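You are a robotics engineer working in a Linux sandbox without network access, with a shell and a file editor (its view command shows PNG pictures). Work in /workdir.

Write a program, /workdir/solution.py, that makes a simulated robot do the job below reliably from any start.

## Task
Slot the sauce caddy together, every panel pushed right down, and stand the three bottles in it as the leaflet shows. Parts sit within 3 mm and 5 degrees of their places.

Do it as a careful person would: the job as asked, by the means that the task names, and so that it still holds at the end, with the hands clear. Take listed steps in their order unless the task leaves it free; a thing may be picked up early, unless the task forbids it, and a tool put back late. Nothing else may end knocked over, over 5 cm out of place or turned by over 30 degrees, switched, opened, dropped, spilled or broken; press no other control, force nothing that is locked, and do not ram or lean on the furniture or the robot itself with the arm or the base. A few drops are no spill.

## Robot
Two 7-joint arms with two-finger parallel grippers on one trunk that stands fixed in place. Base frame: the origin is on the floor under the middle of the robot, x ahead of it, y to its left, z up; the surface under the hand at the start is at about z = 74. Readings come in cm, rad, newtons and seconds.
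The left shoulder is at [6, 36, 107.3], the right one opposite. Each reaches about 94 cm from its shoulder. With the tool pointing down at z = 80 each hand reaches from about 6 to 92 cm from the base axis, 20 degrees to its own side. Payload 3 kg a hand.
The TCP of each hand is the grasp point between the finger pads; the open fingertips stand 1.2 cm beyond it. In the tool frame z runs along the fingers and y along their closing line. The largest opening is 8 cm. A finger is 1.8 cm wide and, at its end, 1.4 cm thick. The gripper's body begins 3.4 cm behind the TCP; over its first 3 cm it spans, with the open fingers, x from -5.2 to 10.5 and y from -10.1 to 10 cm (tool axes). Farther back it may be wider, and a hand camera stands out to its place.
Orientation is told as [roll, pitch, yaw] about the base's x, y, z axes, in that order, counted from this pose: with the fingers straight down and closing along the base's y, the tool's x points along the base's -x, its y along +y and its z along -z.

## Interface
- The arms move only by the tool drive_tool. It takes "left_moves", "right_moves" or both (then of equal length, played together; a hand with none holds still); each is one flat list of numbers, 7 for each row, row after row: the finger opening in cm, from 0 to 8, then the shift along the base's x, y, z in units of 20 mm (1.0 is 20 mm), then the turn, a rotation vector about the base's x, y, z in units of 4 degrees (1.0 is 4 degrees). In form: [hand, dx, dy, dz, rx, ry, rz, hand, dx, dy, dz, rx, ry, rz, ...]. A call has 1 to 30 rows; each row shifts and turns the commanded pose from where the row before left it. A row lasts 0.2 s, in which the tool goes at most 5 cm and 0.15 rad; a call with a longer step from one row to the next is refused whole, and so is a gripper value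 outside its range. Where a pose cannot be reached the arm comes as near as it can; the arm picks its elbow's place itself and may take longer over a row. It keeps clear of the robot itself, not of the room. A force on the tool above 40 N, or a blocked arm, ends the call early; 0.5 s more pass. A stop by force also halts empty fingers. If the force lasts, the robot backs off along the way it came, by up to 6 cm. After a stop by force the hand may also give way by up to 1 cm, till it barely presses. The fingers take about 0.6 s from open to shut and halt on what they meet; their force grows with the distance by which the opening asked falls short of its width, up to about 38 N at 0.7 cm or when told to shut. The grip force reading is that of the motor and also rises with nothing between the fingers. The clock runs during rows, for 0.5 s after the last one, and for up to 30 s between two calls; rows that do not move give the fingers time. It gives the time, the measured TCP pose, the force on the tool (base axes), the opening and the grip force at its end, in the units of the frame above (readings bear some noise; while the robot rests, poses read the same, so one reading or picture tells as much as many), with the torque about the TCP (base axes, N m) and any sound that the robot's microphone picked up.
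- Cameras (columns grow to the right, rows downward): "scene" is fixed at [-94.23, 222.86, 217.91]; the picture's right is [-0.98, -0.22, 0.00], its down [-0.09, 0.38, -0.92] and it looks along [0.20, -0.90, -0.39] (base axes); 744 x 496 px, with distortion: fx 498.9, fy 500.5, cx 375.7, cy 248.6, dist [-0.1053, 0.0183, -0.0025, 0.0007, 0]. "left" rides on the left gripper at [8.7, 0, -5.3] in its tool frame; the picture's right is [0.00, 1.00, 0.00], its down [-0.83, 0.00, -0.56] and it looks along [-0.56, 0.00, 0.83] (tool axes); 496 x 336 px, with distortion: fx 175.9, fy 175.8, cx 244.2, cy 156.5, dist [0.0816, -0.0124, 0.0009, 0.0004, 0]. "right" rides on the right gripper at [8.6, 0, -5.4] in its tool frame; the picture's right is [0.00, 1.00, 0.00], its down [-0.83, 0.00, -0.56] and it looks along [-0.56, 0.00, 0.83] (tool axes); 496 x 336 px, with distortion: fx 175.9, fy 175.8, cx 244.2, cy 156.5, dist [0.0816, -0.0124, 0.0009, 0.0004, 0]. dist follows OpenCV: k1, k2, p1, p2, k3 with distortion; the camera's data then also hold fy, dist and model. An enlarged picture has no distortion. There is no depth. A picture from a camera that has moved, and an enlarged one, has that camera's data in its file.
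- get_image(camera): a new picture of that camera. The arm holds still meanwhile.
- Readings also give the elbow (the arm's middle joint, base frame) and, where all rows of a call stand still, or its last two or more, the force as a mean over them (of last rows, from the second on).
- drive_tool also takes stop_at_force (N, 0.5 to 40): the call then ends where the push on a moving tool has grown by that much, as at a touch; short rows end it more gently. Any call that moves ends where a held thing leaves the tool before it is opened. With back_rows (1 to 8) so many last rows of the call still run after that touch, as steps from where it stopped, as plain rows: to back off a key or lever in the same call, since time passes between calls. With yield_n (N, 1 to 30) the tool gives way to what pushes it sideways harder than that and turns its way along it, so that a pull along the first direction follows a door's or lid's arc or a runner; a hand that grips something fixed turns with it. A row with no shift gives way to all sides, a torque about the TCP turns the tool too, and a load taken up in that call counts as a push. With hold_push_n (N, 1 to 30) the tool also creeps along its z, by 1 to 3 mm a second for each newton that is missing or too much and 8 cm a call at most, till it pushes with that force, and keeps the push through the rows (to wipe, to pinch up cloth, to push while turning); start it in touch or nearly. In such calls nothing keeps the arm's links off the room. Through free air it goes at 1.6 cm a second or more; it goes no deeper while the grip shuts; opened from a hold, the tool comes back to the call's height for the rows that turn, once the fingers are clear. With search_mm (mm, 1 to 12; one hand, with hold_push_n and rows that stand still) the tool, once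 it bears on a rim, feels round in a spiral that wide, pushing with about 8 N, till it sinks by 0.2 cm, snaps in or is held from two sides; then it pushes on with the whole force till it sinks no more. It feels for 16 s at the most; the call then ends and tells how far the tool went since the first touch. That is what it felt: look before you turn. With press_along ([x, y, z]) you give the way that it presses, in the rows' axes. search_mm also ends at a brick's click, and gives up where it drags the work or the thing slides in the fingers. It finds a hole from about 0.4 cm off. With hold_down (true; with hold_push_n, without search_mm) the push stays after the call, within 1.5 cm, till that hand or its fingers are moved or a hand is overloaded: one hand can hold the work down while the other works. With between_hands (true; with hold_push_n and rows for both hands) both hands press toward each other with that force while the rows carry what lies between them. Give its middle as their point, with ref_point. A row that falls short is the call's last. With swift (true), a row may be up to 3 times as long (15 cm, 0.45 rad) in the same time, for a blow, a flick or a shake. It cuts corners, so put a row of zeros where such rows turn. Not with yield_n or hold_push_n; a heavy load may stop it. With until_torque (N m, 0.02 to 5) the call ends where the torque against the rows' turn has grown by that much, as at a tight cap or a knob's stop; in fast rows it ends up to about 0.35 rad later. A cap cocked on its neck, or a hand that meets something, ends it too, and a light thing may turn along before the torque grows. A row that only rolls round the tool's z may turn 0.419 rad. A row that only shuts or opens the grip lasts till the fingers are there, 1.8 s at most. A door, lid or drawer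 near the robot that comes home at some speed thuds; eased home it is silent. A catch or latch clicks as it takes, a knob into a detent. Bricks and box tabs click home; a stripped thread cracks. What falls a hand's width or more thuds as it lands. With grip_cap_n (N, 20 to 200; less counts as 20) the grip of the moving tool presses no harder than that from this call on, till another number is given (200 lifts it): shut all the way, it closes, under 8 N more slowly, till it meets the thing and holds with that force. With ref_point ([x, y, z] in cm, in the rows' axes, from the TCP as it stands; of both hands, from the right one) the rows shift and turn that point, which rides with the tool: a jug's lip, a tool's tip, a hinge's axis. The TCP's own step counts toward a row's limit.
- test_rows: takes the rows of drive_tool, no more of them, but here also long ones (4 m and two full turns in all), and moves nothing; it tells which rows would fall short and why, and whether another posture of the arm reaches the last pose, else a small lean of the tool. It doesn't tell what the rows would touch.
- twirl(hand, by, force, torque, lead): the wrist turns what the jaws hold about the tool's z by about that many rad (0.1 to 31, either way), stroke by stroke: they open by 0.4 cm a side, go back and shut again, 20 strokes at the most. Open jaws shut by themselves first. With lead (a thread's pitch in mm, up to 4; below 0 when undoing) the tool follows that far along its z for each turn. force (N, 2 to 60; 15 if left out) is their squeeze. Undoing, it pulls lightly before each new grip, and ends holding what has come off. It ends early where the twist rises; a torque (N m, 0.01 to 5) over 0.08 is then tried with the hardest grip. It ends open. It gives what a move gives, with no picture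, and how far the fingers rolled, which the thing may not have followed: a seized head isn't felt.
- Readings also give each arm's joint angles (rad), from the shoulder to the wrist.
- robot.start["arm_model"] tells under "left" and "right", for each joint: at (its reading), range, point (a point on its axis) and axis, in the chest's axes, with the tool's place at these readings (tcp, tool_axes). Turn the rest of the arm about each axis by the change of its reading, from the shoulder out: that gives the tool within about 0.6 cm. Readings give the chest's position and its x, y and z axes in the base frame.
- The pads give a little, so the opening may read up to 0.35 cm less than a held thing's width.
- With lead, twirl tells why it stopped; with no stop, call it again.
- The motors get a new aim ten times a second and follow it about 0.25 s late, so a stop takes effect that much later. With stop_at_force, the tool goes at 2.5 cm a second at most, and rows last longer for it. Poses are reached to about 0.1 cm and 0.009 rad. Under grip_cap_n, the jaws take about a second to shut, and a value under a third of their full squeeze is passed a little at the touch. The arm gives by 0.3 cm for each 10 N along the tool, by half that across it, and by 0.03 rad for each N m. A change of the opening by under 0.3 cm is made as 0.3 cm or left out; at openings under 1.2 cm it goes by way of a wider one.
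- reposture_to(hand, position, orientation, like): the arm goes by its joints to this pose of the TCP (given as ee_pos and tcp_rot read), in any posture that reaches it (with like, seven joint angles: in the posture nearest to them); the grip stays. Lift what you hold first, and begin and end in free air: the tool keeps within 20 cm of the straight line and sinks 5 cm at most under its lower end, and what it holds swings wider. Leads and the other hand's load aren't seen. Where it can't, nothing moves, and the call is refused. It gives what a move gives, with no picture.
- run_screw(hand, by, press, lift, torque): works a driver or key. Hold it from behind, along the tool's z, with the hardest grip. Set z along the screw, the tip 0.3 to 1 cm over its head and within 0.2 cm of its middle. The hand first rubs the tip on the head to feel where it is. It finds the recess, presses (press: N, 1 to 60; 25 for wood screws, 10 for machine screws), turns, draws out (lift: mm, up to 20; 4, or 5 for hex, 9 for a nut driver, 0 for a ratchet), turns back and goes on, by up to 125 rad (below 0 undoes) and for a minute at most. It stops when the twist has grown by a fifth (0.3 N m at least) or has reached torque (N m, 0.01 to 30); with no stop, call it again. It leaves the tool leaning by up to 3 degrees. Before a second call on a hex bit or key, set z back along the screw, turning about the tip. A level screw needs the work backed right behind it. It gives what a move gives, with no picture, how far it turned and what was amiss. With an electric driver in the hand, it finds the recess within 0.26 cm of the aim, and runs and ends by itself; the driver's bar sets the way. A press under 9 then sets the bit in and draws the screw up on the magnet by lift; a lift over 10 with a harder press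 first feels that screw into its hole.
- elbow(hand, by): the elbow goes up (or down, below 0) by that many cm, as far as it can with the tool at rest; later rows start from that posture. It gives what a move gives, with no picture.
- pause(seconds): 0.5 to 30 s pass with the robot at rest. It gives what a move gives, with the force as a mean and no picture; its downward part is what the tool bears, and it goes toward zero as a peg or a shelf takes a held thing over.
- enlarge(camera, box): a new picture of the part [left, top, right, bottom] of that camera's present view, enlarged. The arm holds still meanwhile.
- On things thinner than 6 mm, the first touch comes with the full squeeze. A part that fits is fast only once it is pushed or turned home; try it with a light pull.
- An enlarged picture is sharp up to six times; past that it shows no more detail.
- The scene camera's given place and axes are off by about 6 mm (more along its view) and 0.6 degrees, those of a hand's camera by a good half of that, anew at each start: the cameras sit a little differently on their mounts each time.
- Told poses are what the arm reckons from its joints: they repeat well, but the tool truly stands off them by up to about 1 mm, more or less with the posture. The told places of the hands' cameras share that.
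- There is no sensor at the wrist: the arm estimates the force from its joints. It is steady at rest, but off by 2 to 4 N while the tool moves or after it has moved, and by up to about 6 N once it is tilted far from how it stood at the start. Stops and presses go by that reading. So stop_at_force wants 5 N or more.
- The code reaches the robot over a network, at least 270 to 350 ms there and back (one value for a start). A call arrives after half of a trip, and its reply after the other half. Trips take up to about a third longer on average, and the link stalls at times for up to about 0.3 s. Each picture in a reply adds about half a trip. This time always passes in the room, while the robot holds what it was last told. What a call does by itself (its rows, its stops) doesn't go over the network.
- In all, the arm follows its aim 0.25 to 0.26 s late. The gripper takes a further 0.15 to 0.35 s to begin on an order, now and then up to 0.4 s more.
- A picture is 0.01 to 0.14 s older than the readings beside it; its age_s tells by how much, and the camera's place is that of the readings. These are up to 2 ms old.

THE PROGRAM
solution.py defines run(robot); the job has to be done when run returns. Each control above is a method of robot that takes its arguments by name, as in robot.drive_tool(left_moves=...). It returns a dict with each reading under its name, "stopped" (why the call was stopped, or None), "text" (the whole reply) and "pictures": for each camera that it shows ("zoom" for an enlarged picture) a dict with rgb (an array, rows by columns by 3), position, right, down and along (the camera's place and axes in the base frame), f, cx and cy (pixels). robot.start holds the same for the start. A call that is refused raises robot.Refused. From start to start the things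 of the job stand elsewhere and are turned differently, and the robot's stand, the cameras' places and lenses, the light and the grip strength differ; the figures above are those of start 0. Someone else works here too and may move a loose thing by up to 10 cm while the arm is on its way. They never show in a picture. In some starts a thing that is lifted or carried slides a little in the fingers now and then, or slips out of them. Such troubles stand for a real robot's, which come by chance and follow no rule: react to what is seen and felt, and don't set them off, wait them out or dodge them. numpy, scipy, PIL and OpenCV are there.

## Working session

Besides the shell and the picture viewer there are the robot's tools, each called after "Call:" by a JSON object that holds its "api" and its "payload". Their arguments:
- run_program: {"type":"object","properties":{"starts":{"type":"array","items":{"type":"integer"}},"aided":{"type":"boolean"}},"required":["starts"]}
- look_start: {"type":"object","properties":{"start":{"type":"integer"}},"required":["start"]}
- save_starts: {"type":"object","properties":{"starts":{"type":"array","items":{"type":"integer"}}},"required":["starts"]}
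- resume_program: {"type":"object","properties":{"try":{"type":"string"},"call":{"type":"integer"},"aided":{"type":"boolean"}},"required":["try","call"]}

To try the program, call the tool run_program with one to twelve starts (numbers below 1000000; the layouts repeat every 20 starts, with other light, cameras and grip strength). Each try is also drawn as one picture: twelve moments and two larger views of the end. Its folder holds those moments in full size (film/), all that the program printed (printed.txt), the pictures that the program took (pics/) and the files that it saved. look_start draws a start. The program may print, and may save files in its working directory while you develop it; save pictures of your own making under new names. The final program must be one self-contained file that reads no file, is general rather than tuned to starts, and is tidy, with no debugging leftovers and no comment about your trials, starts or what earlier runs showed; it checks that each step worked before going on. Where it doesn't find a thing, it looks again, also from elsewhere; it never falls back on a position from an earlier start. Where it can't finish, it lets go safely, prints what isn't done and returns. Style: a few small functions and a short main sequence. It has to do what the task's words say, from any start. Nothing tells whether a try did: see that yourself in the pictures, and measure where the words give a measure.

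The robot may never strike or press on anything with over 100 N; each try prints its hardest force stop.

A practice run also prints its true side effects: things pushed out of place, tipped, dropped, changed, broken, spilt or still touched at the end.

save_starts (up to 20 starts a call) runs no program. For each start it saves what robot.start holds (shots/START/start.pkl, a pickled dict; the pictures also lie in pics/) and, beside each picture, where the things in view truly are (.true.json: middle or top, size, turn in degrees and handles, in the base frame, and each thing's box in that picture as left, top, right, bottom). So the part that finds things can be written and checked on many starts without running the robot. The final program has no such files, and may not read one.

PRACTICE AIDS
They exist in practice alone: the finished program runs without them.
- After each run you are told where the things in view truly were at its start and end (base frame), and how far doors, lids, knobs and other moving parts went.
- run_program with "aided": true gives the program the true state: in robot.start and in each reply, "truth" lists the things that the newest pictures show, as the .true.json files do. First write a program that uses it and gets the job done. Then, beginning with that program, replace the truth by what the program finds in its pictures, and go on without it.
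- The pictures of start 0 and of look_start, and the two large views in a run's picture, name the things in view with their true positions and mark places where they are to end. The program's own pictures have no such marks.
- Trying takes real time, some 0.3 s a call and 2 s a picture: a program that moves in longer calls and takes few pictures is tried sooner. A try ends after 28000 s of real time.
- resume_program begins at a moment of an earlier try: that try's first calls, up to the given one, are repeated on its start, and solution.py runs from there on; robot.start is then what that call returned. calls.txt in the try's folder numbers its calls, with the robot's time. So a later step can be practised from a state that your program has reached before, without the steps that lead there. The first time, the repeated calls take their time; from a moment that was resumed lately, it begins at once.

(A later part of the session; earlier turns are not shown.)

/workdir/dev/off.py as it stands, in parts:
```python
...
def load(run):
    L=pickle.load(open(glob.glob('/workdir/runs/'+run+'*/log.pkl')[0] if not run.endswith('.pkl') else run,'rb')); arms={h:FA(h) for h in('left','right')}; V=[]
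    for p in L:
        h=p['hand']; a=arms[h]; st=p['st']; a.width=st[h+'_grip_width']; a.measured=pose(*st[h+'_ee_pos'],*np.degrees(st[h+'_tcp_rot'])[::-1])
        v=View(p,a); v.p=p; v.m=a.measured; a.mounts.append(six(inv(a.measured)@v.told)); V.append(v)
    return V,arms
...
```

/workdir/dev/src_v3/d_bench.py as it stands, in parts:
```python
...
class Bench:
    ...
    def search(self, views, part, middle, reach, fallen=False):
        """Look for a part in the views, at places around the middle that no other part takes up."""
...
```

View /tmp/a.png

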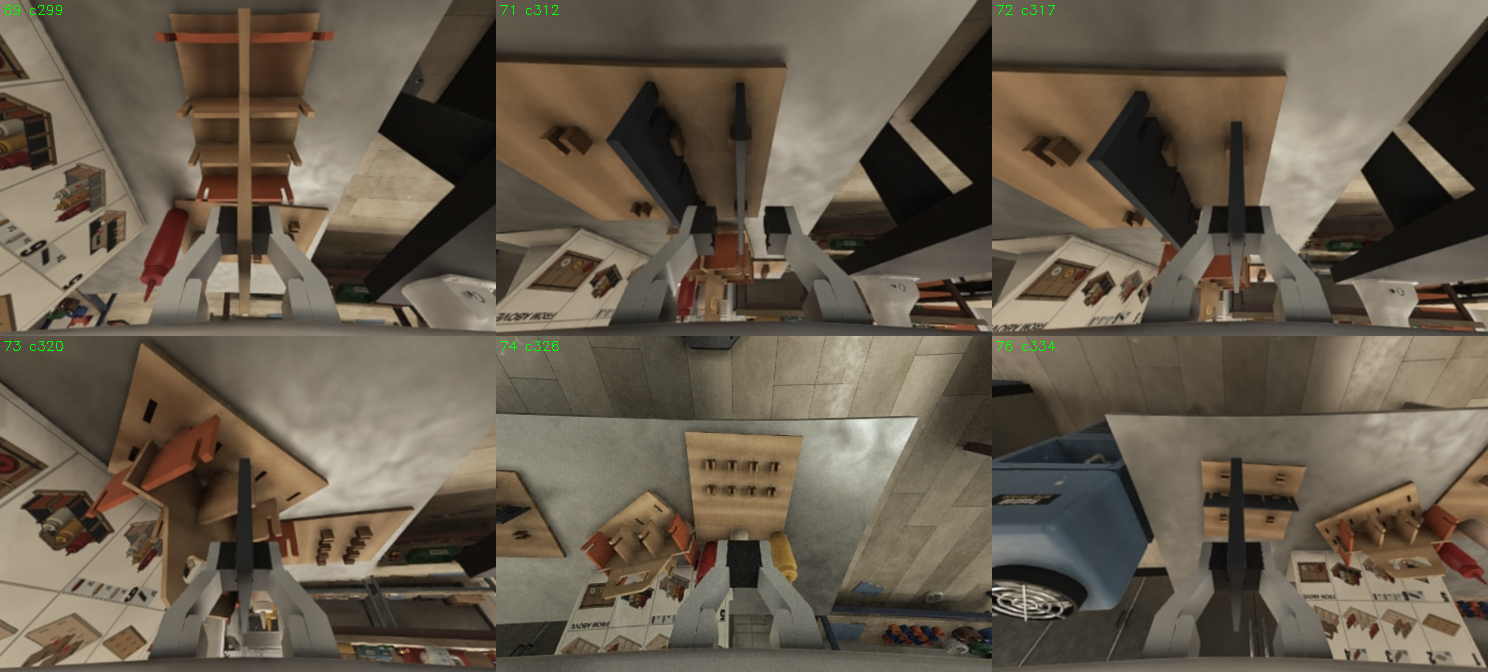

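```bash
cd /workdir && cat dev/hook.py; ls runs | wc -l; du -sh runs
```

```text
# ======================= development harness (not part of the final program)
import pickle as _pk, time as _tm, traceback as _tb
np.set_printoptions(precision=2, suppress=True, linewidth=220)
_LOG = None; _PICS = []; _TRUE = {}; _CLK = [0]; _N = [0]
def dbg(*a):
    global _LOG
    if _LOG is None: _LOG = open("log.txt", "w")
    print("%d|%.0f" % (_N[0], _CLK[0]), *[six(x) if isinstance(x, np.ndarray) and x.shape == (4, 4) else round(float(x), 2) if isinstance(x, (float, np.floating)) else x for x in a], file=_LOG, flush=True)
def _things(r):
    t = r.get("truth")
    return [] if not t else t["things"] if isinstance(t, dict) else t
def true(part, T):
    """offset of the true centre from the estimate, and the true tilt"""
    if not _PICS: return None
    c = apply(T, [(0, 0, {CROSS: 2.25, RAIL: 2.8, HANDLE: 6.6, BOTTLE: 7.25}[part.shape])])[0]
    L = [t for t in _PICS[-1]["truth"] if t["name"] == part.name]
    if not L: return None
    t = min(L, key=lambda t: norm(c - t["centre"]))
    return "%s t%s" % (np.array(t["centre"]) - c, t["tilt"])
class _Rec:
    def __init__(s, robot):
        s._r = robot; s.start = robot.start; s.Refused = robot.Refused; s.st = {}
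        s._note(robot.start)
    def _note(s, r):
        s.st.update({k: v for k, v in r.items() if k not in ("pictures", "text", "arm_model", "truth")})
        _CLK[0] = s.st.get("clock", 0)
    def __getattr__(s, name):
        f = getattr(s._r, name)
        def call(**kw):
            r = _slip(s, name, f, kw) if _DROP else None
            r = r or f(**kw); _N[0] += 1
            if name == "test_rows":
                if "every row is in reach" not in r: dbg("  test_rows:", r["text"][:230].replace("\n", " "))
                return r
            s._note(r)
            if name == "get_image":
                p = dict(r["pictures"][kw["camera"]]); p.update(hand=kw["camera"], st=dict(s.st), truth=_things(r), tag="c%d" % _N[0], state=state() if _B and all(a.mounts for a in _B[0].arms.values()) else None)
                _PICS.append(p); dbg("  pic", len(_PICS) - 1, kw["camera"])
            else:
                for h in ("left", "right"):
                    if h + "_moves" in kw or kw.get("hand") == h:
                        extra = {k: v for k, v in kw.items() if not k.endswith("_moves")}
                        dbg("  ", name[:5], h[0], len(kw.get(h + "_moves", [])) // 7, extra or "", np.array(r[h + "_ee_pos"]), np.degrees(r[h + "_tcp_rot"])[::-1], "F", r[h + "_wrist_force"], "w", r[h + "_grip_width"], r[h + "_gripper_force"], ("STOP " + str(r["stopped"])[:90]) if r["stopped"] else "", [(k, v) for k, v in r.items() if "sound" in k or "heard" in k] or "")
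            return r
        return call
_DROP = {}; _B = []
def _slip(rec, name, f, kw):
    """practice only: let the held thing go after it was carried a chosen distance"""
    if name != "drive_tool" or not _B: return
    for h, arm in _B[0].arms.items():
        if h + "_moves" in kw and arm.part and _B[0].parts.index(arm.part) == _DROP["part"] and "stop_at_force" not in kw:
            rows = np.array(kw[h + "_moves"]).reshape(-1, 7)
            if rows[0, 0] > 0: return
            gone = np.cumsum(norm(rows[:, 1:4], axis=1) * 2)
            if gone[-1] < _DROP["at"]: _DROP["at"] -= gone[-1]; return
            k = int(np.argmax(gone >= _DROP["at"])); rows = rows[:k + 2].copy(); rows[max(0, k - 1):, 0] = arm.part.width + 0.5
            f(**{h + "_moves": rows.ravel().tolist()}); r = f(**{h + "_moves": [0.0] * 21})
            r["stopped"] = "induced slip"; _DROP.clear(); dbg("INDUCED", np.array(r[h + "_ee_pos"])); return r
_init = Bench.__init__
def _init2(s, robot): _init(s, robot); _B.append(s)
Bench.__init__ = _init2
def state():
    b = _B[0]
    return dict(floor=b.floor, table=b.table, leaflet=[T for _, T in b.leaflet], racks=[(list(RACKS.values()).index(r), T) for r, T in b.racks], parts=[dict(name=p.name, stood=p.stood, done=p.done, lost_at=p.lost_at, pose=p.pose, placed=p.placed, seat=p.seat) for p in b.parts],
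                arms={h: dict(camera_error=a.camera_error, wood=a.wood, mount=a.mount, aim=a.aim, opening=a.opening, held=a.held, span=a.span, part=a.part and b.parts.index(a.part) + 1) for h, a in b.arms.items()})
def _seed(robot): return np.random.default_rng(int(robot.start["pictures"]["left"]["rgb"].astype(np.int64).sum()))
_run = run
_SETUP = []
def run(robot):
    t = _tm.time(); c = _tm.process_time()
    try:
        for f in _SETUP: f(robot)
        _run(_Rec(robot))
    except Exception:
        dbg(_tb.format_exc()); print(_tb.format_exc()[-600:])
    finally:
        _pk.dump(_PICS, open("log.pkl", "wb"))
        dbg("real %.0f s cpu %.0f s" % (_tm.time() - t, _tm.process_time() - c))
122
8.4G	runs
```

```bash
cd /workdir && cat src/a_geometry.py src/b1_view.py src/b2_search.py
```

```text
"""Slot the sauce caddy together and stand the three bottles in it.

Lengths are in cm, angles in degrees, poses are 4 x 4 matrices. A hand's frame has its origin at
the TCP, z pointing back into the wrist, y along the closing line and the camera on its -x side.
A panel's frame has x along it and z up from the edge it stands on; a bottle's z is its axis.
"""
import itertools
from collections import namedtuple

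import cv2
import numpy as np
from numpy.linalg import inv, norm
from scipy.optimize import least_squares
from scipy.spatial import cKDTree
from scipy.spatial.transform import Rotation


# ---------------------------------------------------------------- poses and shapes

def pose(x=0.0, y=0.0, z=0.0, yaw=0.0, pitch=0.0, roll=0.0):
    return poses(np.array([[x, y, z, yaw, pitch, roll]], float))[0]


def poses(rows):
    """One pose for each row of x, y, z, yaw, pitch, roll."""
    out = np.tile(np.eye(4), (len(rows), 1, 1))
    out[:, :3, :3] = Rotation.from_euler("ZYX", rows[:, 3:], degrees=True).as_matrix()
    out[:, :3, 3] = rows[:, :3]
    return out


def apply(T, points):
    return np.asarray(points) @ np.swapaxes(T[..., :3, :3], -1, -2) + T[..., None, :3, 3]


def six(T):
    """The x, y, z, yaw, pitch and roll of a pose."""
    return np.r_[T[:3, 3], np.degrees([np.arctan2(T[1, 0], T[0, 0]), -np.arcsin(np.clip(T[2, 0], -1, 1)),
                                       np.arctan2(T[2, 1], T[2, 2])])]


def apart(A, B):
    """The distance and the angle between two poses."""
    return norm(A[:3, 3] - B[:3, 3]), np.degrees(Rotation.from_matrix(A[:3, :3].T @ B[:3, :3]).magnitude())


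def turning(a, b):
    """The least turn about the origin that takes the direction a to the direction b."""
    out = np.eye(4)
    out[:3, :3] = Rotation.from_rotvec(unit(np.cross(a, b)) * np.arctan2(norm(np.cross(a, b)), a @ b)).as_matrix()
    return out


def raised(T, by):
    return pose(z=by) @ T


def righted(hand):
    """A hand's frame, turned about its closing line till z points as nearly upward as it can."""
    return hand @ pose(pitch=np.degrees(np.arctan2(hand[2, 0], hand[2, 2])))


def backed(hand, by):
    """A hand's pose moved as nearly upward as it can go without moving along its closing line."""
    return pose(*by * righted(hand)[:3, 2]) @ hand


def unit(vector):
    return vector / (norm(vector, axis=-1, keepdims=True) + 1e-9)


def cheapest(options):
    """The option with the least cost, which is its first item."""
    return min(options, key=lambda option: option[0], default=(np.inf, None))


def along(outline, spacing):
    """Points spread over the sides of a closed outline, and the sides' directions there."""
    points, directions = [], []
    for a, b in zip(outline, np.roll(outline, -1, axis=0)):
        n = max(1, int(norm(b - a) / spacing))
        points += [a + (b - a) * (i + 0.5) / n for i in range(n)]
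        directions += [unit(b - a)] * n
    return np.array(points), np.array(directions)


class Plate:
    """A flat outline with a thickness. axes names the outline's two axes, then the third."""

    CELL, BORDER = 0.05, 3.0

    def __init__(self, outline, thickness, axes=(0, 2, 1), holes=()):
        self.loops = [np.array(loop, float) for loop in (outline, *holes)]
        self.half, self.axes = thickness / 2, list(axes)
        self.low = self.loops[0].min(0) - self.BORDER
        self.high = self.loops[0].max(0) + self.BORDER
        inside = np.zeros(((self.high - self.low)[::-1] / self.CELL).astype(int) + 2, np.uint8)
        cv2.fillPoly(inside, [np.rint((p - self.low) / self.CELL).astype(int) for p in self.loops], 1)
        out, into = (cv2.distanceTransform(m, cv2.DIST_L2, 5) for m in (1 - inside, inside))
        self.field = (out - np.maximum(into - 1, 0)) * self.CELL

    @property
    def middle(self):
        return self.solid([(self.low + self.high) / 2], 0)[0]

    def solid(self, flat, third):
        """Coordinates in the outline's plane and across it, as points of the part's frame."""
        return np.c_[flat, np.broadcast_to(third, len(flat))][:, np.argsort(self.axes)]

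    def square_sides(self, spacing):
        """Points on the outline's sides that are not slanted, and the sides' directions there."""
        flat, direction = along(self.loops[0], spacing)
        square = np.abs(direction).max(1) > 0.99
        return flat[square], direction[square]

    def flat_distance(self, flat):
        near = np.clip(flat, self.low, self.high)
        i = np.rint((near - self.low) / self.CELL).astype(int)
        return self.field[i[..., 1], i[..., 0]] + norm(flat - near, axis=-1)

    def distance(self, points):
        """Signed distance from the surface, below zero inside."""
        a = self.flat_distance(points[..., self.axes[:2]])
        b = np.abs(points[..., self.axes[2]]) - self.half
        return np.where((a > 0) & (b > 0), np.hypot(a, b), np.maximum(a, b))

    def edges(self, eye):
        """Points on the part's edges, and the edges' directions there."""
        points, directions = [], []
        for loop in self.loops:
            flat, direction = along(loop, 0.6)
            points += [self.solid(flat, side * self.half) for side in (-1, 1)]
            points += [self.solid(loop, share * self.half) for share in (-0.5, -0.17, 0.17, 0.5)]
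            directions += [self.solid(direction, 0)] * 2 + [self.solid(0 * loop, 1)] * 4
        return np.vstack(points), np.vstack(directions)

    def filling(self, spacing):
        """A grid of points through the whole part."""
        low, high = self.low + self.BORDER, self.high - self.BORDER
        flat = np.array(list(itertools.product(*map(np.arange, low, high, [spacing] * 2))))
        flat = np.vstack([flat[self.flat_distance(flat) < 0], self.loops[0], along(self.loops[0], spacing)[0]])
        layers = np.linspace(-self.half, self.half, int(2 * self.half / spacing) + 2)
        return np.vstack([self.solid(flat, layer) for layer in layers])


class Round(Plate):
    """An outline that is mirrored about z, turned about that axis."""

    def __init__(self, outline, rims):
        super().__init__(outline, 0)
        self.rims = rims

    def distance(self, points):
        return self.flat_distance(np.stack([norm(points[..., :2], axis=-1), points[..., 2]], -1))

    def edges(self, eye):
        flat, direction = along(self.loops[0], 0.5)
        flat, direction = (a[np.abs(direction[:, 1]) > 0.9] for a in (flat, direction))
        r, slope = np.abs(flat[:, 0]), direction[:, 0] / direction[:, 1] * np.sign(flat[:, 0])
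        cosine = np.clip((r + slope * (eye[2] - flat[:, 1])) / max(norm(eye[:2]), 0.01), -1, 1)
        turn = np.arctan2(eye[1], eye[0]) + np.sign(flat[:, 0]) * np.arccos(cosine)
        spoke = np.c_[np.cos(turn), np.sin(turn)]
        points = [np.c_[spoke * r[:, None], flat[:, 1]]]
        directions = [np.c_[spoke * slope[:, None], np.ones(len(r))]]
        turn = np.radians(np.arange(0, 360, 12))
        for radius, height in self.rims:
            points.append(np.c_[radius * np.cos(turn), radius * np.sin(turn), height + 0 * turn])
            directions.append(np.c_[-np.sin(turn), np.cos(turn), 0 * turn])
        return np.vstack(points), np.vstack(directions)

    def filling(self, spacing):
        flat = self.solid(along(self.loops[0], spacing)[0], 0)
        return np.vstack([apply(pose(yaw=turn), flat) for turn in range(0, 180, 20)])


class Group:
    """Several solids (pairs of shape and pose) taken as one shape."""

    def __init__(self, solids):
        self.solids = solids

    def distance(self, points):
        return distance(self.solids, points)

    def edges(self, eye):
        each = [(T, *shape.edges(apply(inv(T), eye)[0])) for shape, T in self.solids]
        return np.vstack([apply(T, p) for T, p, _ in each]), np.vstack([d @ T[:3, :3].T for T, _, d in each])

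    def filling(self, spacing):
        return np.vstack([apply(T, shape.filling(spacing)) for shape, T in self.solids])


def rectangle(u0, u1, v0, v1):
    return [(u0, v0), (u1, v0), (u1, v1), (u0, v1)]


def mirrored(half):
    return half + [(-u, v) for u, v in reversed(half) if u]


def slot(u, mouth):
    """The corners of a bevelled slot that runs from the edge at height mouth to half height."""
    bevel = mouth + 0.3 * np.sign(PANEL_HEIGHT / 2 - mouth)
    side = [(0.59, mouth), (0.34, bevel), (0.34, PANEL_HEIGHT / 2)]
    return [(u - du, v) for du, v in side] + [(u + du, v) for du, v in reversed(side)]


# ---------------------------------------------------------------- the kit and the hands

PANEL_HEIGHT, TAB, FLOOR_THICKNESS, BOARD_THICKNESS = 5.6, 1.1, 1.4, 0.9
CAP_GRIP = 11.95
MORTISES = np.array([(x, y) for x in (-10.2, -3.4, 3.4, 10.2) for y in (-3.1, 3.1)])

FLOOR = Plate(rectangle(-12, 12, -7.8, 7.8), FLOOR_THICKNESS, (0, 1, 2),
              [rectangle(x - 0.34, x + 0.34, y - 1.24, y + 1.24) for x, y in MORTISES])
CROSS = Plate(mirrored([(1.9, 0), (1.9, -0.85), (2.15, -TAB), (4.05, -TAB), (4.3, -0.85), (4.3, 0),
                        (7.45, 0), (7.45, 5.6), *slot(6.2, 5.6)[::-1], *slot(0, 5.6)[:2:-1]]), 0.6)
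LONG_FOOT = [*slot(3.4, 0), *slot(10.2, 0), (11.6, 0), (11.6, 5.6)]
RAIL = Plate(mirrored(LONG_FOOT), 0.6)
HANDLE = Plate(mirrored(LONG_FOOT + [(7.5, 5.6), (5.0, 12.6), (4.2, 13.2)]), 0.6,
               holes=[mirrored([(3.2, 8.8), (3.75, 9.35), (3.75, 10.7), (3.2, 11.25)])])
BOTTLE = Round(mirrored([(2.3, 0), (2.4, 0.25), (2.4, 9.85), (1.93, 10.6), (1.93, 11.9), (0.64, 11.92),
                         (0.2, 14.5)]), rims=[(2.4, 0.2), (1.93, 10.67), (1.93, 11.9)])
LEAFLET = Plate(rectangle(-21, 21, 0, 30), 0.3)
LEAFLET_STAND = Group([(Plate(rectangle(-21, 21, -5, 30), 10), pose(y=4.85))])  # with the room behind it


def rack(posts, height, *extent):
    """The piece of board and the posts that hold one panel, with the board's top at z = 0."""
    return Group([(Plate(rectangle(*extent), BOARD_THICKNESS, (0, 1, 2)), pose(z=-BOARD_THICKNESS / 2))]
                 + [(Plate(rectangle(-1, 1, 0, height), 1.8), pose(x)) for x in (-posts, posts)])


RACKS = {CROSS: rack(3.1, 2.0, -9.5, 22.5, -5.1, 5.1), RAIL: rack(6.8, 1.6, -12.5, 12.5, -3, 3),
         HANDLE: rack(6.8, 1.6, -12.5, 12.5, -5, 9)}

FINGER = Plate([(0, -1.2), (1.0, -1.2), (1.5, -0.5), (1.6, 0.8), (2.7, 2.4), (2.7, 3.6), (1.0, 3.6),
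                (0.9, 1.6), (0, 1.0)], 2.0, (1, 2, 0))
PALM = [Plate(mirrored([(1.7, 3.4), (2.4, 5.0), (2.8, 7.0), (2.8, 10.5)]), 20.4),
        Plate(rectangle(2.8, 5.2, 3.7, 8.1), 3.2),
        Plate(rectangle(-5.5, 5.5, 10.5, 26), 11)]
CAMERA = Plate([(-9.2, 4.4), (-7.2, 5.8), (-2.8, 8.4), (-2.8, 9.6), (-9.2, 8.3), (-11.2, 6.8)], 3.2)
HAND_CORNERS = np.vstack([shape.filling(30) for shape in (*PALM, CAMERA)])
FINGERTIPS = np.array([(x, y, -1.2) for x in (-1, 1) for y in (-5, 5)])


def fingers(hand, opening):
    """The two fingers of a hand at this pose, as pairs of shape and pose."""
    return [(FINGER, hand @ pose(yaw=turn) @ pose(y=opening / 2)) for turn in (0, 180)]


def body(hand):
    """The body and the camera of a hand at this pose, as pairs of shape and pose."""
    return [(shape, hand) for shape in (*PALM, CAMERA)]


def distance(solids, points):
    """Distance of the points from the nearest of the solids (pairs of shape and pose)."""
    return np.min([shape.distance(apply(inv(T), points)) for shape, T in solids], axis=0)


def clearance(solids, points):
    """The least distance between any of the points and any of the solids."""
    return distance(solids, points).min() if len(solids) and len(points) else np.inf



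# ---------------------------------------------------------------- pictures and fitting

EDGE_CONTRAST = 0.06
TINT_TOLERANCE = 0.13


class View:
    """One picture of a hand's camera."""

    def __init__(self, picture, arm):
        self.arm, self.opening = arm, arm.width
        self.told = np.eye(4)
        self.told[:3] = np.column_stack([picture[k] for k in ("right", "down", "along", "position")])
        self.focal = np.array([picture["f"], picture.get("fy", picture["f"])])
        self.centre = np.array([picture["cx"], picture["cy"]]) - 0.5
        self.dist = picture.get("dist", np.zeros(5))
        self.image = cv2.GaussianBlur(picture["rgb"].astype(np.float32), (0, 0), 0.8) + 15

    @property
    def camera(self):
        return self.told @ self.arm.camera_error

    @property
    def hand(self):
        return self.told @ inv(self.arm.mount)

    def project(self, points, camera=None):
        """Pixel positions; those of points far outside the view are set to lie off the picture."""
        local = apply(inv(self.camera if camera is None else camera), points)
        depth = np.maximum(local[..., 2], 0.01)
        x, y = np.clip(local[..., 0] / depth, -2, 2), np.clip(local[..., 1] / depth, -1.4, 1.4)
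        k1, k2, p1, p2, k3 = self.dist
        r2 = x * x + y * y
        gain = 1 + r2 * (k1 + r2 * (k2 + r2 * k3)) + 2 * (p1 * y + p2 * x)
        return np.stack([x * gain + p2 * r2, y * gain + p1 * r2], -1) * self.focal + self.centre

    def within(self, pixels):
        return np.all((pixels > 3) & (pixels < np.array(self.image.shape[1::-1]) - 4), axis=-1)

    def sample(self, pixels, image=None):
        """The picture's colours, or another image's, at a two-dimensional array of pixel positions."""
        return cv2.remap(self.image if image is None else image, pixels.astype(np.float32), None,
                         cv2.INTER_LINEAR, borderMode=cv2.BORDER_REPLICATE)

    def tint(self, samples):
        """Red and blue against green, counted from the floor's wood as this camera shows it."""
        return np.log(samples[..., ::2] / samples[..., 1:2]) - self.arm.wood

    def sees(self, points, solids):
        """Which points lie in the picture and are hidden by neither the solids nor the hand."""
        rays = self.camera[:3, 3] - points
        length = norm(rays, axis=1, keepdims=True)
        steps = np.minimum(np.r_[0.12, 0.25:20:0.35], length - 1) / length
        path = points[:, None] + rays[:, None] * steps[..., None]
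        clear = distance(solids, path).min(1) > -0.02 if solids else True
        hand = fingers(self.hand, self.opening) + [(PALM[0], self.hand)]
        path = self.camera[:3, 3] - rays[:, None] * (np.minimum(np.arange(5, 13, 0.4), length - 0.2) / length)[..., None]
        return self.within(self.project(points)) & clear & (distance(hand, path).min(1) > 0.05)


class Outline:
    """The edges that a view should show of a shape at a pose, and those found across them."""

    def __init__(self, view, shape, T, solids, reach):
        points, directions = shape.edges(apply(inv(T), view.camera[:3, 3])[0])
        points, directions = apply(T, points), directions @ T[:3, :3].T
        seen = view.sees(points, solids + [(shape, T)])
        self.view, self.points, self.reach = view, points[seen], reach
        self.pixels = view.project(self.points)
        tangent = unit(view.project(self.points + 0.01 * directions[seen]) - self.pixels)
        self.normals = tangent[:, ::-1] * [1, -1]
        self.strength = self.contrast = np.zeros((0, 2 * reach + 1))
        if seen.any():
            across = self.pixels[:, None] + self.normals[:, None] * np.arange(-reach - 1, reach + 2)[:, None]
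            strip = np.mean([view.sample(across + t * tangent[:, None]) for t in (-1.5, 0, 1.5)], axis=0)
            self.strength = norm(strip[:, 2:] - strip[:, :-2], axis=2)
            self.contrast = norm(np.log(strip[:, 2:] / strip[:, :-2]), axis=2)

    def shifts(self, motions):
        """How many pixels each edge point goes across its edge under each rigid motion."""
        return ((self.view.project(apply(motions, self.points)) - self.pixels) * self.normals).sum(-1)

    def distinctness(self):
        """For each edge point, one over the number of those that lie on it in the picture."""
        near = np.exp(-0.5 * (norm(self.pixels[:, None] - self.pixels, axis=2) / 4) ** 2)
        return 1 / np.maximum((near * (self.normals @ self.normals.T) ** 2).sum(1), 1)

    def peaks(self):
        """For each step across the edges, a weight from 0 to 1 for a picture edge being there."""
        s = np.pad(self.strength, ((0, 0), (1, 1)), mode="edge")
        crest = (self.strength > s[:, :-2]) & (self.strength > s[:, 2:])
        return crest * self.contrast ** 2 / (self.contrast ** 2 + EDGE_CONTRAST ** 2)

    def support(self, motions, blur):
        """How well the picture's edges bear out each motion."""
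        steps = np.arange(-self.reach, self.reach + 1)
        near = np.exp(-0.5 * ((steps[:, None] - steps) / blur) ** 2)
        spread = (self.peaks()[:, None] * near).max(2)
        index = np.clip(np.rint(self.shifts(motions)).astype(int) + self.reach, 0, 2 * self.reach)
        spread[:, [0, -1]] = 0
        return spread[np.arange(len(spread)), index].sum(1)

    def offsets(self):
        """Offset in pixels of the likeliest picture edge at each point, and its weight."""
        steps = np.arange(-self.reach, self.reach + 1)
        weights = self.peaks() * np.exp(-0.5 * (steps / 2.0) ** 2)
        rows, best = np.arange(len(weights)), np.clip(weights.argmax(1), 1, 2 * self.reach - 1)
        a, b, c = (self.strength[rows, best + i] for i in (-1, 0, 1))
        return steps[best] + np.clip((c - a) / (2 * np.maximum(2 * b - a - c, 1e-6)), -1, 1), weights[rows, best]


def fit(views, shape, T, spread, solids=(), frame=None, edge_on=False):
    """Move a shape from T, by up to spread in the axes of frame, till its edges match the views.

    Returns the pose and the share of the expected edges that the pictures show. A shape that is
    seen edge_on from close by may seem a little thicker or thinner, edges of it that fall on one
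    another count once, and a pose that shows few edges counts less.
    """
    frame = T if frame is None else frame
    spread, solids = np.array(spread, float), list(solids)
    rng = np.random.default_rng(0)
    for scale, reach, blur in ((1.0, 50, 3.0), (0.4, 22, 2.0), (0.15, 10, 1.2)):
        outlines = [Outline(view, shape, T, solids, reach) for view in views]
        tries = rng.uniform(-scale, scale, (2500, 6)) * np.linspace(0, 1, 2500)[:, None] ** 0.3
        motions = frame @ poses(tries * spread) @ inv(frame)
        best = motions[np.argmax(sum(o.support(motions, blur) for o in outlines))]
        T, frame = best @ T, best @ frame
    for _ in range(3):
        outlines = [Outline(view, shape, T, solids, 4) for view in views]
        offsets, weights = np.hstack([o.offsets() for o in outlines])
        if len(offsets) < 12:
            return T, 0.0
        swell = T @ np.diag([1, 1 + 0.0005 * edge_on, 1, 1]) @ inv(T)
        probes = np.r_[frame @ poses(np.diag(spread) / 100) @ inv(frame), [swell]]
        slopes = np.hstack([o.shifts(probes) for o in outlines]).T * 100
        step = least_squares(lambda q: np.r_[weights * (slopes @ q - offsets), 2 * q], np.zeros(7),
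                             loss="cauchy", f_scale=0.5).x
        motion = frame @ pose(*step[:6] * spread) @ inv(frame)
        T, frame = motion @ T, motion @ frame
    shown = weights * (np.abs(slopes @ step - offsets) < 1.2)
    if edge_on:
        counts = np.hstack([o.distinctness() for o in outlines])
        return T, shown @ counts / (counts.sum() + 10)
    return T, shown.mean()


def calibrate(arm, views, floor):
    """Find how the camera sits on its mount from views of the floor, and return the floor's pose."""
    seen_at = [fit([view], FLOOR, floor, (1.2, 1.2, 0.6, 2, 1, 1))[0] for view in views]
    values = np.r_[six(arm.camera_error), six(floor)[:4]]
    for _ in range(3):
        outlines = [Outline(view, FLOOR, T, [], 4) for view, T in zip(views, seen_at)]
        found = [(o, apply(inv(T), o.points), *o.offsets()) for o, T in zip(outlines, seen_at)]

        def misses(q):
            error, T = pose(*q[:6]), pose(*q[6:])
            return np.concatenate([q[:6]] + [
                weights * (((o.view.project(apply(T, points), o.view.told @ error) - o.pixels) * o.normals).sum(1) - offsets)
                for o, points, offsets, weights in found])

        values = least_squares(misses, values, loss="cauchy", f_scale=0.5).x
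        arm.camera_error, seen_at = pose(*values[:6]), [pose(*values[6:])] * len(views)
    return seen_at[0]


# ---------------------------------------------------------------- searching

GRID, CELL = 0.2, 0.5


def likeness(tints, tint):
    return np.exp(-0.5 * ((tints - tint) ** 2).sum(-1) / TINT_TOLERANCE ** 2).astype(np.float32)


def tints(views, shape, T, solids=()):
    """The tints that the views show where they should show the shape."""
    points = apply(T, shape.filling(0.8))
    seen = [view.project(points[view.sees(points, list(solids))]) for view in views]
    return np.vstack([np.zeros((0, 2))] + [v.tint(v.sample(p[None]))[0] for v, p in zip(views, seen) if len(p)])


def oriented(image, contrast):
    """The directions of an image's edges as doubled angles, of length one where they are strong."""
    gx, gy = (np.atleast_3d(cv2.Sobel(image, -1, *d, scale=0.25)) for d in ((1, 0), (0, 1)))
    xx, yy, xy = (gx * gx).sum(2), (gy * gy).sum(2), (gx * gy).sum(2)
    return np.dstack([xx - yy, 2 * xy]) / (xx + yy + contrast ** 2)[..., None]


def level_grid(low, high, z):
    x, y = np.meshgrid(*map(np.arange, low, high, [GRID] * 2))
    return np.dstack([x, y, np.full(x.shape, z)])


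def overlay(views, grid):
    """The edges and the tint that the views show, on average, at the points of a level grid."""
    total, weights = 0, 1e-6
    for view in views:
        pixels, rays = view.project(grid), grid - view.camera[:3, 3]
        image = view.sample(pixels)
        weight = (view.within(pixels) * -rays[..., 2] / norm(rays, axis=2) ** 2)[..., None]
        total, weights = total + weight * np.dstack([oriented(np.log(image), 0.1), view.tint(image)]), weights + weight
    return (total / weights).astype(np.float32)


def candidates(views, shape, rest, levels, tint, turns, low, high):
    """The likeliest poses of a shape that rests like the pose rest, anywhere from low to high.

    Its level sections at the given heights are matched, at each turn, with the overlaid views.
    """
    radius = np.ceil(np.abs(apply(rest, shape.filling(2))[:, :2]).max()) + 1.5
    grids = [level_grid(np.array(low) - radius, np.array(high) + radius, z) for z in levels]
    layers = [overlay(views, grid) for grid in grids]
    scores = []
    for turn in turns:
        edges = colour = 0
        for z, layer in zip(levels, layers):
            gap = shape.distance(apply(inv(pose(yaw=turn) @ rest), level_grid([-radius] * 2, [radius + 0.01] * 2, z)))
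            inside = cv2.GaussianBlur((gap < 0.01).astype(np.float32), (0, 0), 0.7)
            kernel = oriented(inside, 0.4)
            edges += cv2.matchTemplate(layer[..., :2].copy(), kernel / (kernel ** 2).sum(), cv2.TM_CCORR)
            colour += cv2.matchTemplate(likeness(layer[..., 2:], tint), inside / inside.sum(), cv2.TM_CCORR)
        scores.append(edges * colour / len(levels) ** 2)
    turn = np.argmax(scores, axis=0)
    return [pose(low[0] + c * GRID, low[1] + r * GRID, 0, turns[turn[r, c]]) @ rest
            for r, c in summits(np.max(scores, axis=0), 11)]


def volume(views, grid, tint):
    """What the views show at the points of a grid in space, on average.

    Returns a matrix Q for each point, with d Q d high where an edge runs along d, and how like
    the tint the point looks.
    """
    points = grid.reshape(len(grid), -1, 3)
    edges, colour, count = 0, 0, 0
    for view in views:
        pixels = view.project(points)
        seen = view.within(pixels)
        slopes = np.stack([view.project(points + 0.1 * axis) - pixels for axis in np.eye(3)], -1)
        slopes /= norm(slopes, axis=(2, 3), keepdims=True) + 1e-9
        found = view.sample(pixels, cv2.GaussianBlur(oriented(np.log(view.image), 0.1), (0, 0), 1))
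        tensors = found[..., [[0, 1], [1, 0]]] * [[-2, -2], [-2, 2]] * seen[..., None, None]
        edges += np.swapaxes(slopes, -1, -2) @ tensors @ slopes
        colour, count = colour + seen * likeness(view.tint(view.sample(pixels)), tint), count + seen
    count = np.maximum(count, 3).reshape(grid.shape[:3])
    return edges.reshape(*count.shape, 9) / count[..., None], colour.reshape(count.shape) / count


def tumbled(views, part, solids, middle, size=60, levels=16):
    """The likeliest poses of a panel that lies or leans any way round, near a point of the table."""
    shape, centred = part.shape, inv(pose(*part.shape.middle))
    flat, direction = shape.square_sides(1.0)
    rim, upward = apply(centred, shape.solid(flat, 0)), (direction[:, 0] == 0).astype(int)
    inner = shape.filling(2) * (1, 0, 1)
    inner = apply(centred, np.unique(inner[shape.flat_distance(inner[:, ::2]) < -0.7], axis=0))
    border = int(norm(rim, axis=1).max() / CELL) + 1
    corner = middle + CELL * np.array([-size / 2, -size / 2, 1])
    cells = np.indices((levels + 2 * border, size + 2 * border, size + 2 * border)).transpose(1, 2, 3, 0)
    grid = corner + CELL * (cells[..., ::-1] - (border, border, 0))
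    free = distance(solids, grid.reshape(-1, 3)).reshape(grid.shape[:3]) > 0.3
    edges, colour = volume(views, grid, part.tint)
    edges, colour = (edges * free[..., None]).astype(np.float32), (colour * free).astype(np.float32)
    best, winners = np.zeros((size, size)), np.tile(np.eye(4), (size, size, 1, 1))
    for angles in itertools.product(range(0, 360, 6), range(-30, 31, 6), range(6, 180, 12)):
        T = pose(0, 0, 0, *angles)
        T[2, 3] = -apply(T, rim)[:, 2].min()
        at_rim, at_inner = ([np.s_[z:z + levels, y:y + size, x:x + size] for x, y, z in
                             np.rint(apply(T, p) / CELL).astype(int) + (border, border, 0)] for p in (rim, inner))
        runs = [edges[:max(w[0].stop for w in at_rim)] @ np.outer(d, d).ravel().astype(np.float32) for d in T[:3, ::2].T]
        scores = sum(runs[u][window] for window, u in zip(at_rim, upward)) * sum(colour[window] for window in at_inner)
        better = scores.max(0) > best
        best[better], winners[better] = scores[:, better].max(0), T
        winners[better, 2, 3] += CELL * scores[:, better].argmax(0)
    return [pose(*corner + CELL * np.array([c, r, 0])) @ winners[r, c] @ centred for r, c in summits(best, 3)]


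def toppled(views, part, solids, middle):
    """The likeliest poses of a bottle that lies or leans any way round, near a point of the table.

    Many guesses of its middle and its axis climb toward where the views show its tint and sides.
    """
    heights, radii = np.array([(z, 2.4) for z in np.linspace(-5.2, 3.2, 7)] + [(5.2, 1.93), (6.8, 0.5)]).T
    maps = [(view, cv2.GaussianBlur(oriented(np.log(view.image), 0.1), (0, 0), 1.5),
             likeness(view.tint(view.image), part.tint)) for view in views]

    def scores(guesses, slack):
        axes = unit(guesses[:, None, 3:])
        spines, edges, colour = guesses[:, None, :3] + axes * heights[:, None], 0, 0
        for view, directions, like in maps:
            across = unit(np.cross(axes, spines - view.camera[:3, 3])) * radii[:, None]
            for side in view.project(spines - across), view.project(spines + across):
                x, y = unit(side[:, 6] - side[:, 0]).T[..., None]
                found = view.sample(side, directions) * view.within(side)[..., None]
                edges += (found[..., 0] * (y * y - x * x) - found[..., 1] * 2 * x * y).mean(1)
                colour += view.sample((side + view.project(spines)) / 2, like)[:, :7].mean(1)
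        free = distance(solids, spines[:, :7:2].reshape(-1, 3)).reshape(len(guesses), -1).min(1) > 1.2
        return (edges / len(views) + slack) * colour * free * (spines[:, :7, 2].min(1) > middle[2] + 0.5)

    rng = np.random.default_rng(0)
    guesses = np.c_[middle + rng.uniform((-20, -20, 2), (20, 20, 13), (30000, 3)), unit(rng.normal(size=(30000, 3)))]
    guesses = guesses[np.argsort(-scores(guesses, 1))[:240]]
    for scale in np.geomspace(1.2, 0.1, 14):
        tries = guesses[:, None] + rng.normal(size=(len(guesses), 16, 6)) * scale * np.repeat((1, 0.25), 3)
        tries[:, 0], tries[:, 1] = guesses, guesses * np.repeat((1, -1), 3)
        rated = scores(tries.reshape(-1, 6), scale).reshape(len(tries), -1)
        guesses = tries[np.arange(len(tries)), rated.argmax(1)][np.argsort(-rated.max(1))[:int(0.9 * len(tries))]]
    guesses = [g for i, g in enumerate(guesses) if not i or norm(guesses[:i] - g, axis=1).min() > 0.8][:6]
    angles = [np.degrees([np.arctan2(y, x), np.arccos(z)]) for x, y, z in unit(np.array(guesses)[:, 3:])]
    return [pose(*g[:3], yaw, tilt * (tilt > 7)) @ pose(z=-6) for g, (yaw, tilt) in zip(guesses, angles)]


def summits(scores, width):
    """Row and column of the six highest local peaks."""
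    peaks = np.argwhere(scores == cv2.dilate(scores, np.ones((width, width))))
    return peaks[np.argsort(-scores[tuple(peaks.T)])[:6]]
```

```bash
cd /workdir && cat > /tmp/jumps.py <<'EOF'
import sys,glob,pickle,re,numpy as np
np.set_printoptions(precision=1,suppress=True,linewidth=200)
n=0;starts=set()
for f in sorted(glob.glob('/workdir/runs/*/log.pkl')):
    try: L=pickle.load(open(f,'rb')); txt=open(f[:-3]+'txt').read()
    except Exception as e: continue
    if not L or not any(p.get('truth') for p in L): continue
    cur={}; name=None
    for l in txt.split('\n'):
        m=re.search(r'=====\s(.*)',l)
        if m: name=m[1].strip()
        m=re.search(r'  pic (\d+)',l)
        if m: cur[int(m[1])]=name
    n+=1; starts.add(f.split('_start')[1].split('/')[0])
    last={}; handled=set(); out=[]
    for i,p in enumerate(L):
        handled.add(cur.get(i))
        for t in p.get('truth') or []:
            nm=t['name']
            if nm in('divider panel','end panel','side rail'): continue
            c=np.array(t.get('centre',t.get('top',[0,0,0])))
            if nm in last and np.hypot(*(c-last[nm][1])[:2])>2.5 and nm not in handled:
                out.append('%s pic%d-%d %s (%s)'%(nm,last[nm][0],i,(c-last[nm][1]),cur.get(i)))
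            last[nm]=(i,c)
    if out: print(f.split('/')[-2],'; '.join(out)[:330])
print(n,'runs',len(starts),'starts')
EOF
python3 /tmp/jumps.py
```

```text
010_start3 mustard bottle pic2-3 [-4.8 -0.1  4.3] (None)
021_start2 caddy floor pic24-25 [-3.   0.1  0. ] (divider panel)
022_start42 caddy floor pic24-25 [-3.2 -0.1  0. ] (divider panel)
023_start40 sauce caddy leaflet pic96-97 [5.5 0.6 0. ] (side rail)
023_start42 caddy floor pic33-34 [-3.2  0.   0. ] (divider panel)
028_start56 caddy floor pic36-37 [-4.4  0.   0. ] (divider panel)
028_start58 caddy floor pic27-28 [-4.3  0.   0. ] (divider panel)
031_start56 caddy rail board pic7-8 [2.8 0.  0. ] (side rail)
032_start42 ketchup bottle pic5-6 [-1.5 -2.7  0. ] (end panel); mayonnaise bottle pic5-6 [-3.5 -2.8  0. ] (end panel); caddy divider board pic5-6 [-3.2 -4.9  0. ] (end panel)
033_start56 caddy rail board pic5-6 [3.3 0.1 0. ] (side rail)
035_start62 caddy floor pic33-34 [-3.  0.  0.] (divider panel)
035_start63 sauce caddy leaflet pic130-131 [ 2.5 -0.3  0. ] (mayonnaise bottle)
041_start78 caddy floor pic44-45 [-4.2 -0.1  0. ] (divider panel)
042_start86 caddy floor pic35-36 [ 0.5 -6.3  0. ] (end panel); caddy floor pic40-41 [-4.6  0.1  0. ] (end panel)
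042_start98 caddy floor pic41-42 [-4.3  0.1  0. ] (divider panel); caddy floor pic72-73 [8.1 3.7 0. ] (side rail)
116 runs 78 starts
```

```bash
cd /workdir && python3 dev/digest.py 042_start86 | fold -w 220; grep -n "pic 3[3-7] " runs/042_start86/log.txt
```

```text
##### 042_start86
 f:han(71,-32,75 t0 0.65 e0.1) f:sid(57,-29,75 t0 0.78 e0.1) f:sid(63,-30,75 t0 0.74 e0.2) f:div(56,24,76 t0 0.69 e0.2) f:div(56,19,76 t0 0.67 e0.2) f:end(57,29,76 t0 0.71 e0.2) f:end(57,33,76 t0 0.69 e0.2) f:ket(71,15,7
5 t0 0.78 e0.2) f:mus(73,35,75 t0 0.83 e0.2) f:may(74,24,75 t0 0.81 e0.1) | div MOVED@73( carry , 0) [-2 -8 1] !75[caddy is no longer where it was] fc0.89 room | end MOVED@146( carry , 2) [7 3 -3] FORCE@149 h@155(0.63 e0
.2 #6) !155[caddy is no longer where it was] fc0.71 room l8 | han !219[handle is no longer where it was] f:han(71,-34,75 t0 0.72 e0.2) | sid MOVED@265( take , 5) [-4 -4 -0] !267[rail is no longer where it was] f:sid(57,-
32,75 t0 0.81 e0.1) | ket MOVED@344( take , 7) [-6 3 -9] !346[ketchup is no longer where it was] f:ket(71,15,75 t0 0.81 e0.2) 0.16 | mus l5 0.17 | may MOVED@424( carry , 9) [1 -5 -4] !426[caddy is no longer where it was]
 fc0.63 0.43 !449[mayonnaise stands 4 mm off its pla] 0.01 | ket 0.16 | mus 0.52 !482[mustard stands 5 mm off its place] l9 0.19 | ket 0.17 | may 0.04 real 2028 s cpu 477 s
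174:138|309   pic 33 left
180:140|312   pic 34 left
186:145|320   pic 35 left
202:155|335   pic 36 left
212:162|351   pic 37 right
```

```bash
cd /workdir && for r in 042_start80 042_start83 042_start93 042_start96 041_start70 041_start72; do echo $r; grep -E "=====|  carry" runs/$r/log.txt | sed 's/^[0-9]*|[0-9]* *//; s/=====//; s/\. */ /g; s/carry//' | tr '\n' ' ' | sed 's/  */ /g; s/ panel//g; s/ bottle//g; s/side //g' | fold -w 230; echo; done
```

```text
042_start80
 divider [89 89 89 88 84 84 84 84 ] divider [108 107 105 103 101 99 97 96 94 92 90 88 86 ] divider [84 84 87 88 88 88 84 ] divider [108 107 105 103 102 100 98 97 95 93 91 89 87 ] end [89 89 89 84 87 87 87 84 ] end [85 85 ] end [10
3 102 101 99 98 96 95 94 93 91 89 88 86 ] end [84 84 95 95 91 90 90 85 ] handle handle [92 92 95 94 94 94 95 96 96 ] rail [83 84 87 87 87 88 89 ] rail [83 84 87 87 88 95 95 95 95 ] ketchup [ 94 95 101 ] ketchup [108 108 107 105 10
4 103 102 101 100 99 98 101 ] mustard mustard [ 89 90 91 100 103 103 102 94 95 97 102 ] mayonnaise [ 91 91 92 93 98 100 101 ] ketchup mustard 
042_start83
 divider [84 84 84 84 84 84 ] divider [108 107 106 104 102 100 98 97 96 94 92 90 89 87 ] divider divider [83 83 83 83 83 83 83 ] end [88 89 89 84 84 84 84 89 89 88 84 ] end [84 84 92 93 93 84 ] handle [91 94 94 94 94 95 96 ] rail 
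[84 87 88 88 95 95 95 89 ] rail rail [84 88 88 88 88 88 89 ] ketchup [ 91 94 95 101 ] mustard [ 90 90 91 92 92 93 94 100 103 103 102 ] mustard [108 108 107 106 105 104 103 103 102 101 103 103 102 ] mayonnaise mayonnaise [ 91 91 92
 98 103 103 103 103 ] ketchup mustard 
042_start93
 divider [84 84 84 84 84 ] divider [108 107 106 104 102 100 98 97 96 95 92 90 88 86 ] divider [84 90 90 84 84 84 ] end [89 89 89 92 92 84 88 89 89 89 84 ] end end [83 83 87 88 88 88 88 84 ] handle [91 92 96 96 96 96 97 97 ] rail [
83 87 87 87 87 87 87 87 88 90 91 91 91 89 88 88 89 89 ] rail rail [83 87 87 87 87 88 89 ] ketchup ketchup [ 91 94 95 99 101 ] mustard [ 89 90 91 91 92 93 94 95 103 103 103 ] mustard [108 108 107 106 104 103 102 101 100 103 103 103
 ] mayonnaise [ 90 91 92 97 103 103 103 103 ] ketchup mustard 
042_start96
 divider [84 84 84 84 84 84 84 ] divider [108 107 106 104 103 101 99 98 97 95 94 92 90 89 87 85 ] divider divider [84 84 84 84 84 84 ] end [89 89 89 84 84 84 89 89 89 89 ] end [84 84 84 84 84 84 ] handle [92 96 96 96 96 97 97 ] ra
il [84 88 88 95 95 95 89 ] rail [108 107 105 102 100 98 96 93 92 ] rail [84 88 88 88 88 88 89 ] ketchup [ 91 95 96 101 ] mustard mustard [ 89 90 91 100 100 100 94 101 103 103 ] mustard [108 108 107 106 105 104 103 102 101 101 100 
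103 103 103 ] mayonnaise [ 90 91 92 100 103 103 103 103 ] mayonnaise [101 101 ] ketchup mustard 
041_start70
 divider [89 93 93 92 84 84 84 ] divider [89 92 92 84 84 ] end [84 84 93 93 92 89 89 88 88 ] end [88 88 88 84 ] end [84 86 89 96 97 95 ] handle [91 96 96 96 96 96 97 ] handle [96 96 95 95 96 97 ] rail [83 87 87 87 95 95 95 89 ] ra
il [83 87 87 87 87 88 89 ] rail [88 89 ] ketchup [ 93 94 95 101 101 ] ketchup [ 95 96 97 102 102 ] mustard [ 91 96 99 99 93 100 103 103 103 ] mustard [102 102 ] mayonnaise [ 90 91 94 100 103 103 103 103 ] mayonnaise [ 90 91 94 100
 103 103 103 103 ] ketchup mustard 
041_start72
 divider [89 89 90 84 84 84 84 ] divider [103 102 97 94 89 ] divider [84 84 84 84 84 ] end [89 89 89 93 93 84 89 89 89 89 ] end [84 84 95 96 93 ] handle [92 96 96 96 96 97 97 ] rail [83 87 87 87 95 95 94 89 ] rail [89 89 ] rail [8
6 87 87 87 88 89 89 ] rail [90 90 89 89 89 ] ketchup [ 91 94 95 100 101 ] mustard [ 89 90 91 91 92 93 94 99 103 103 103 ] mustard [ 91 93 94 103 104 104 104 ] mayonnaise [ 90 91 92 95 101 102 103 103 102 ] mayonnaise [105 104 103 
101 102 ] mayonnaise [101 101 ] ketchup mustard 
```

```bash
cd /workdir && rm -rf dev/src_v7 && cp -r src dev/src_v7 && grep -n '.\{121,\}' src/*.py | grep -v '#dbg$' | cut -c1-200; for f in src/*.py; do echo "$f: $(tail -c 200 $f | tail -n 3 | cat -A | cut -c1-20 | tr '\n' '|')"; done; python3 -m pyflakes --version; python3 -m pycodestyle --version
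```

```text
src/b1_view.py:58:        path = self.camera[:3, 3] - rays[:, None] * (np.minimum(np.arange(5, 13, 0.4), length - 0.2) / length)[..., None]
src/b2_search.py:12:                weights * (((o.view.project(apply(T, points), o.view.told @ error) - o.pixels) * o.normals).sum(1) - offsets)
src/b2_search.py:123:        runs = [edges[:max(w[0].stop for w in at_rim)] @ np.outer(d, d).ravel().astype(np.float32) for d in T[:3, ::2].T]
src/d_bench.py:139:            hand = pose(around[0] + ahead, around[1] + outward * arm.outward, self.table + height, yaw * arm.outward, pitch)
src/d_bench.py:249:                    self.racks.append((rack, max((T @ S for S in part.symmetries), key=lambda T: apply(T, rack.filling(5))[:, 0].mean())))
src/e_plan.py:7:PINCHES = {CROSS: [(0, 2.8, 0, 5.6), (3.1, 2.25, 0, 6.7), (5.5, 2.8, 0, 5.6), (6.8, 2.8, 0, 5.6), (3.1, -1.15, 90, 2.4)],
src/e_plan.py:60:    room = min(clearance([solid for by in (0, 3, 6) for solid in body(backed(hand, by))], by_body), lowest - bench.table)
src/e_plan.py:138:        if bench.use(arm).reaches(*[T for end in (source, target) for T in (arm.above(end @ grip.pose, bench.safe), end @ grip.pose)]):
src/e_plan.py:240:                more += max(strain(bench, arm, pose(*share * move) @ raised(hand, 0.7), 0, points) for share in (0.5, 1))
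src/a_geometry.py:     return distance(|$|$|
src/b1_view.py:     return T, shown.|$|$|
src/b2_search.py:     return peaks[np.|$|$|
src/c_arm.py:         return view$|$|$|
src/d_bench.py:         raise Troubl|$|$|
src/e_plan.py:     return cheapest(|$|$|
src/f_work.py:             return c|        except (Trou|            print(f"|
python3.13: No module named pyflakes
python3.13: No module named pycodestyle
```

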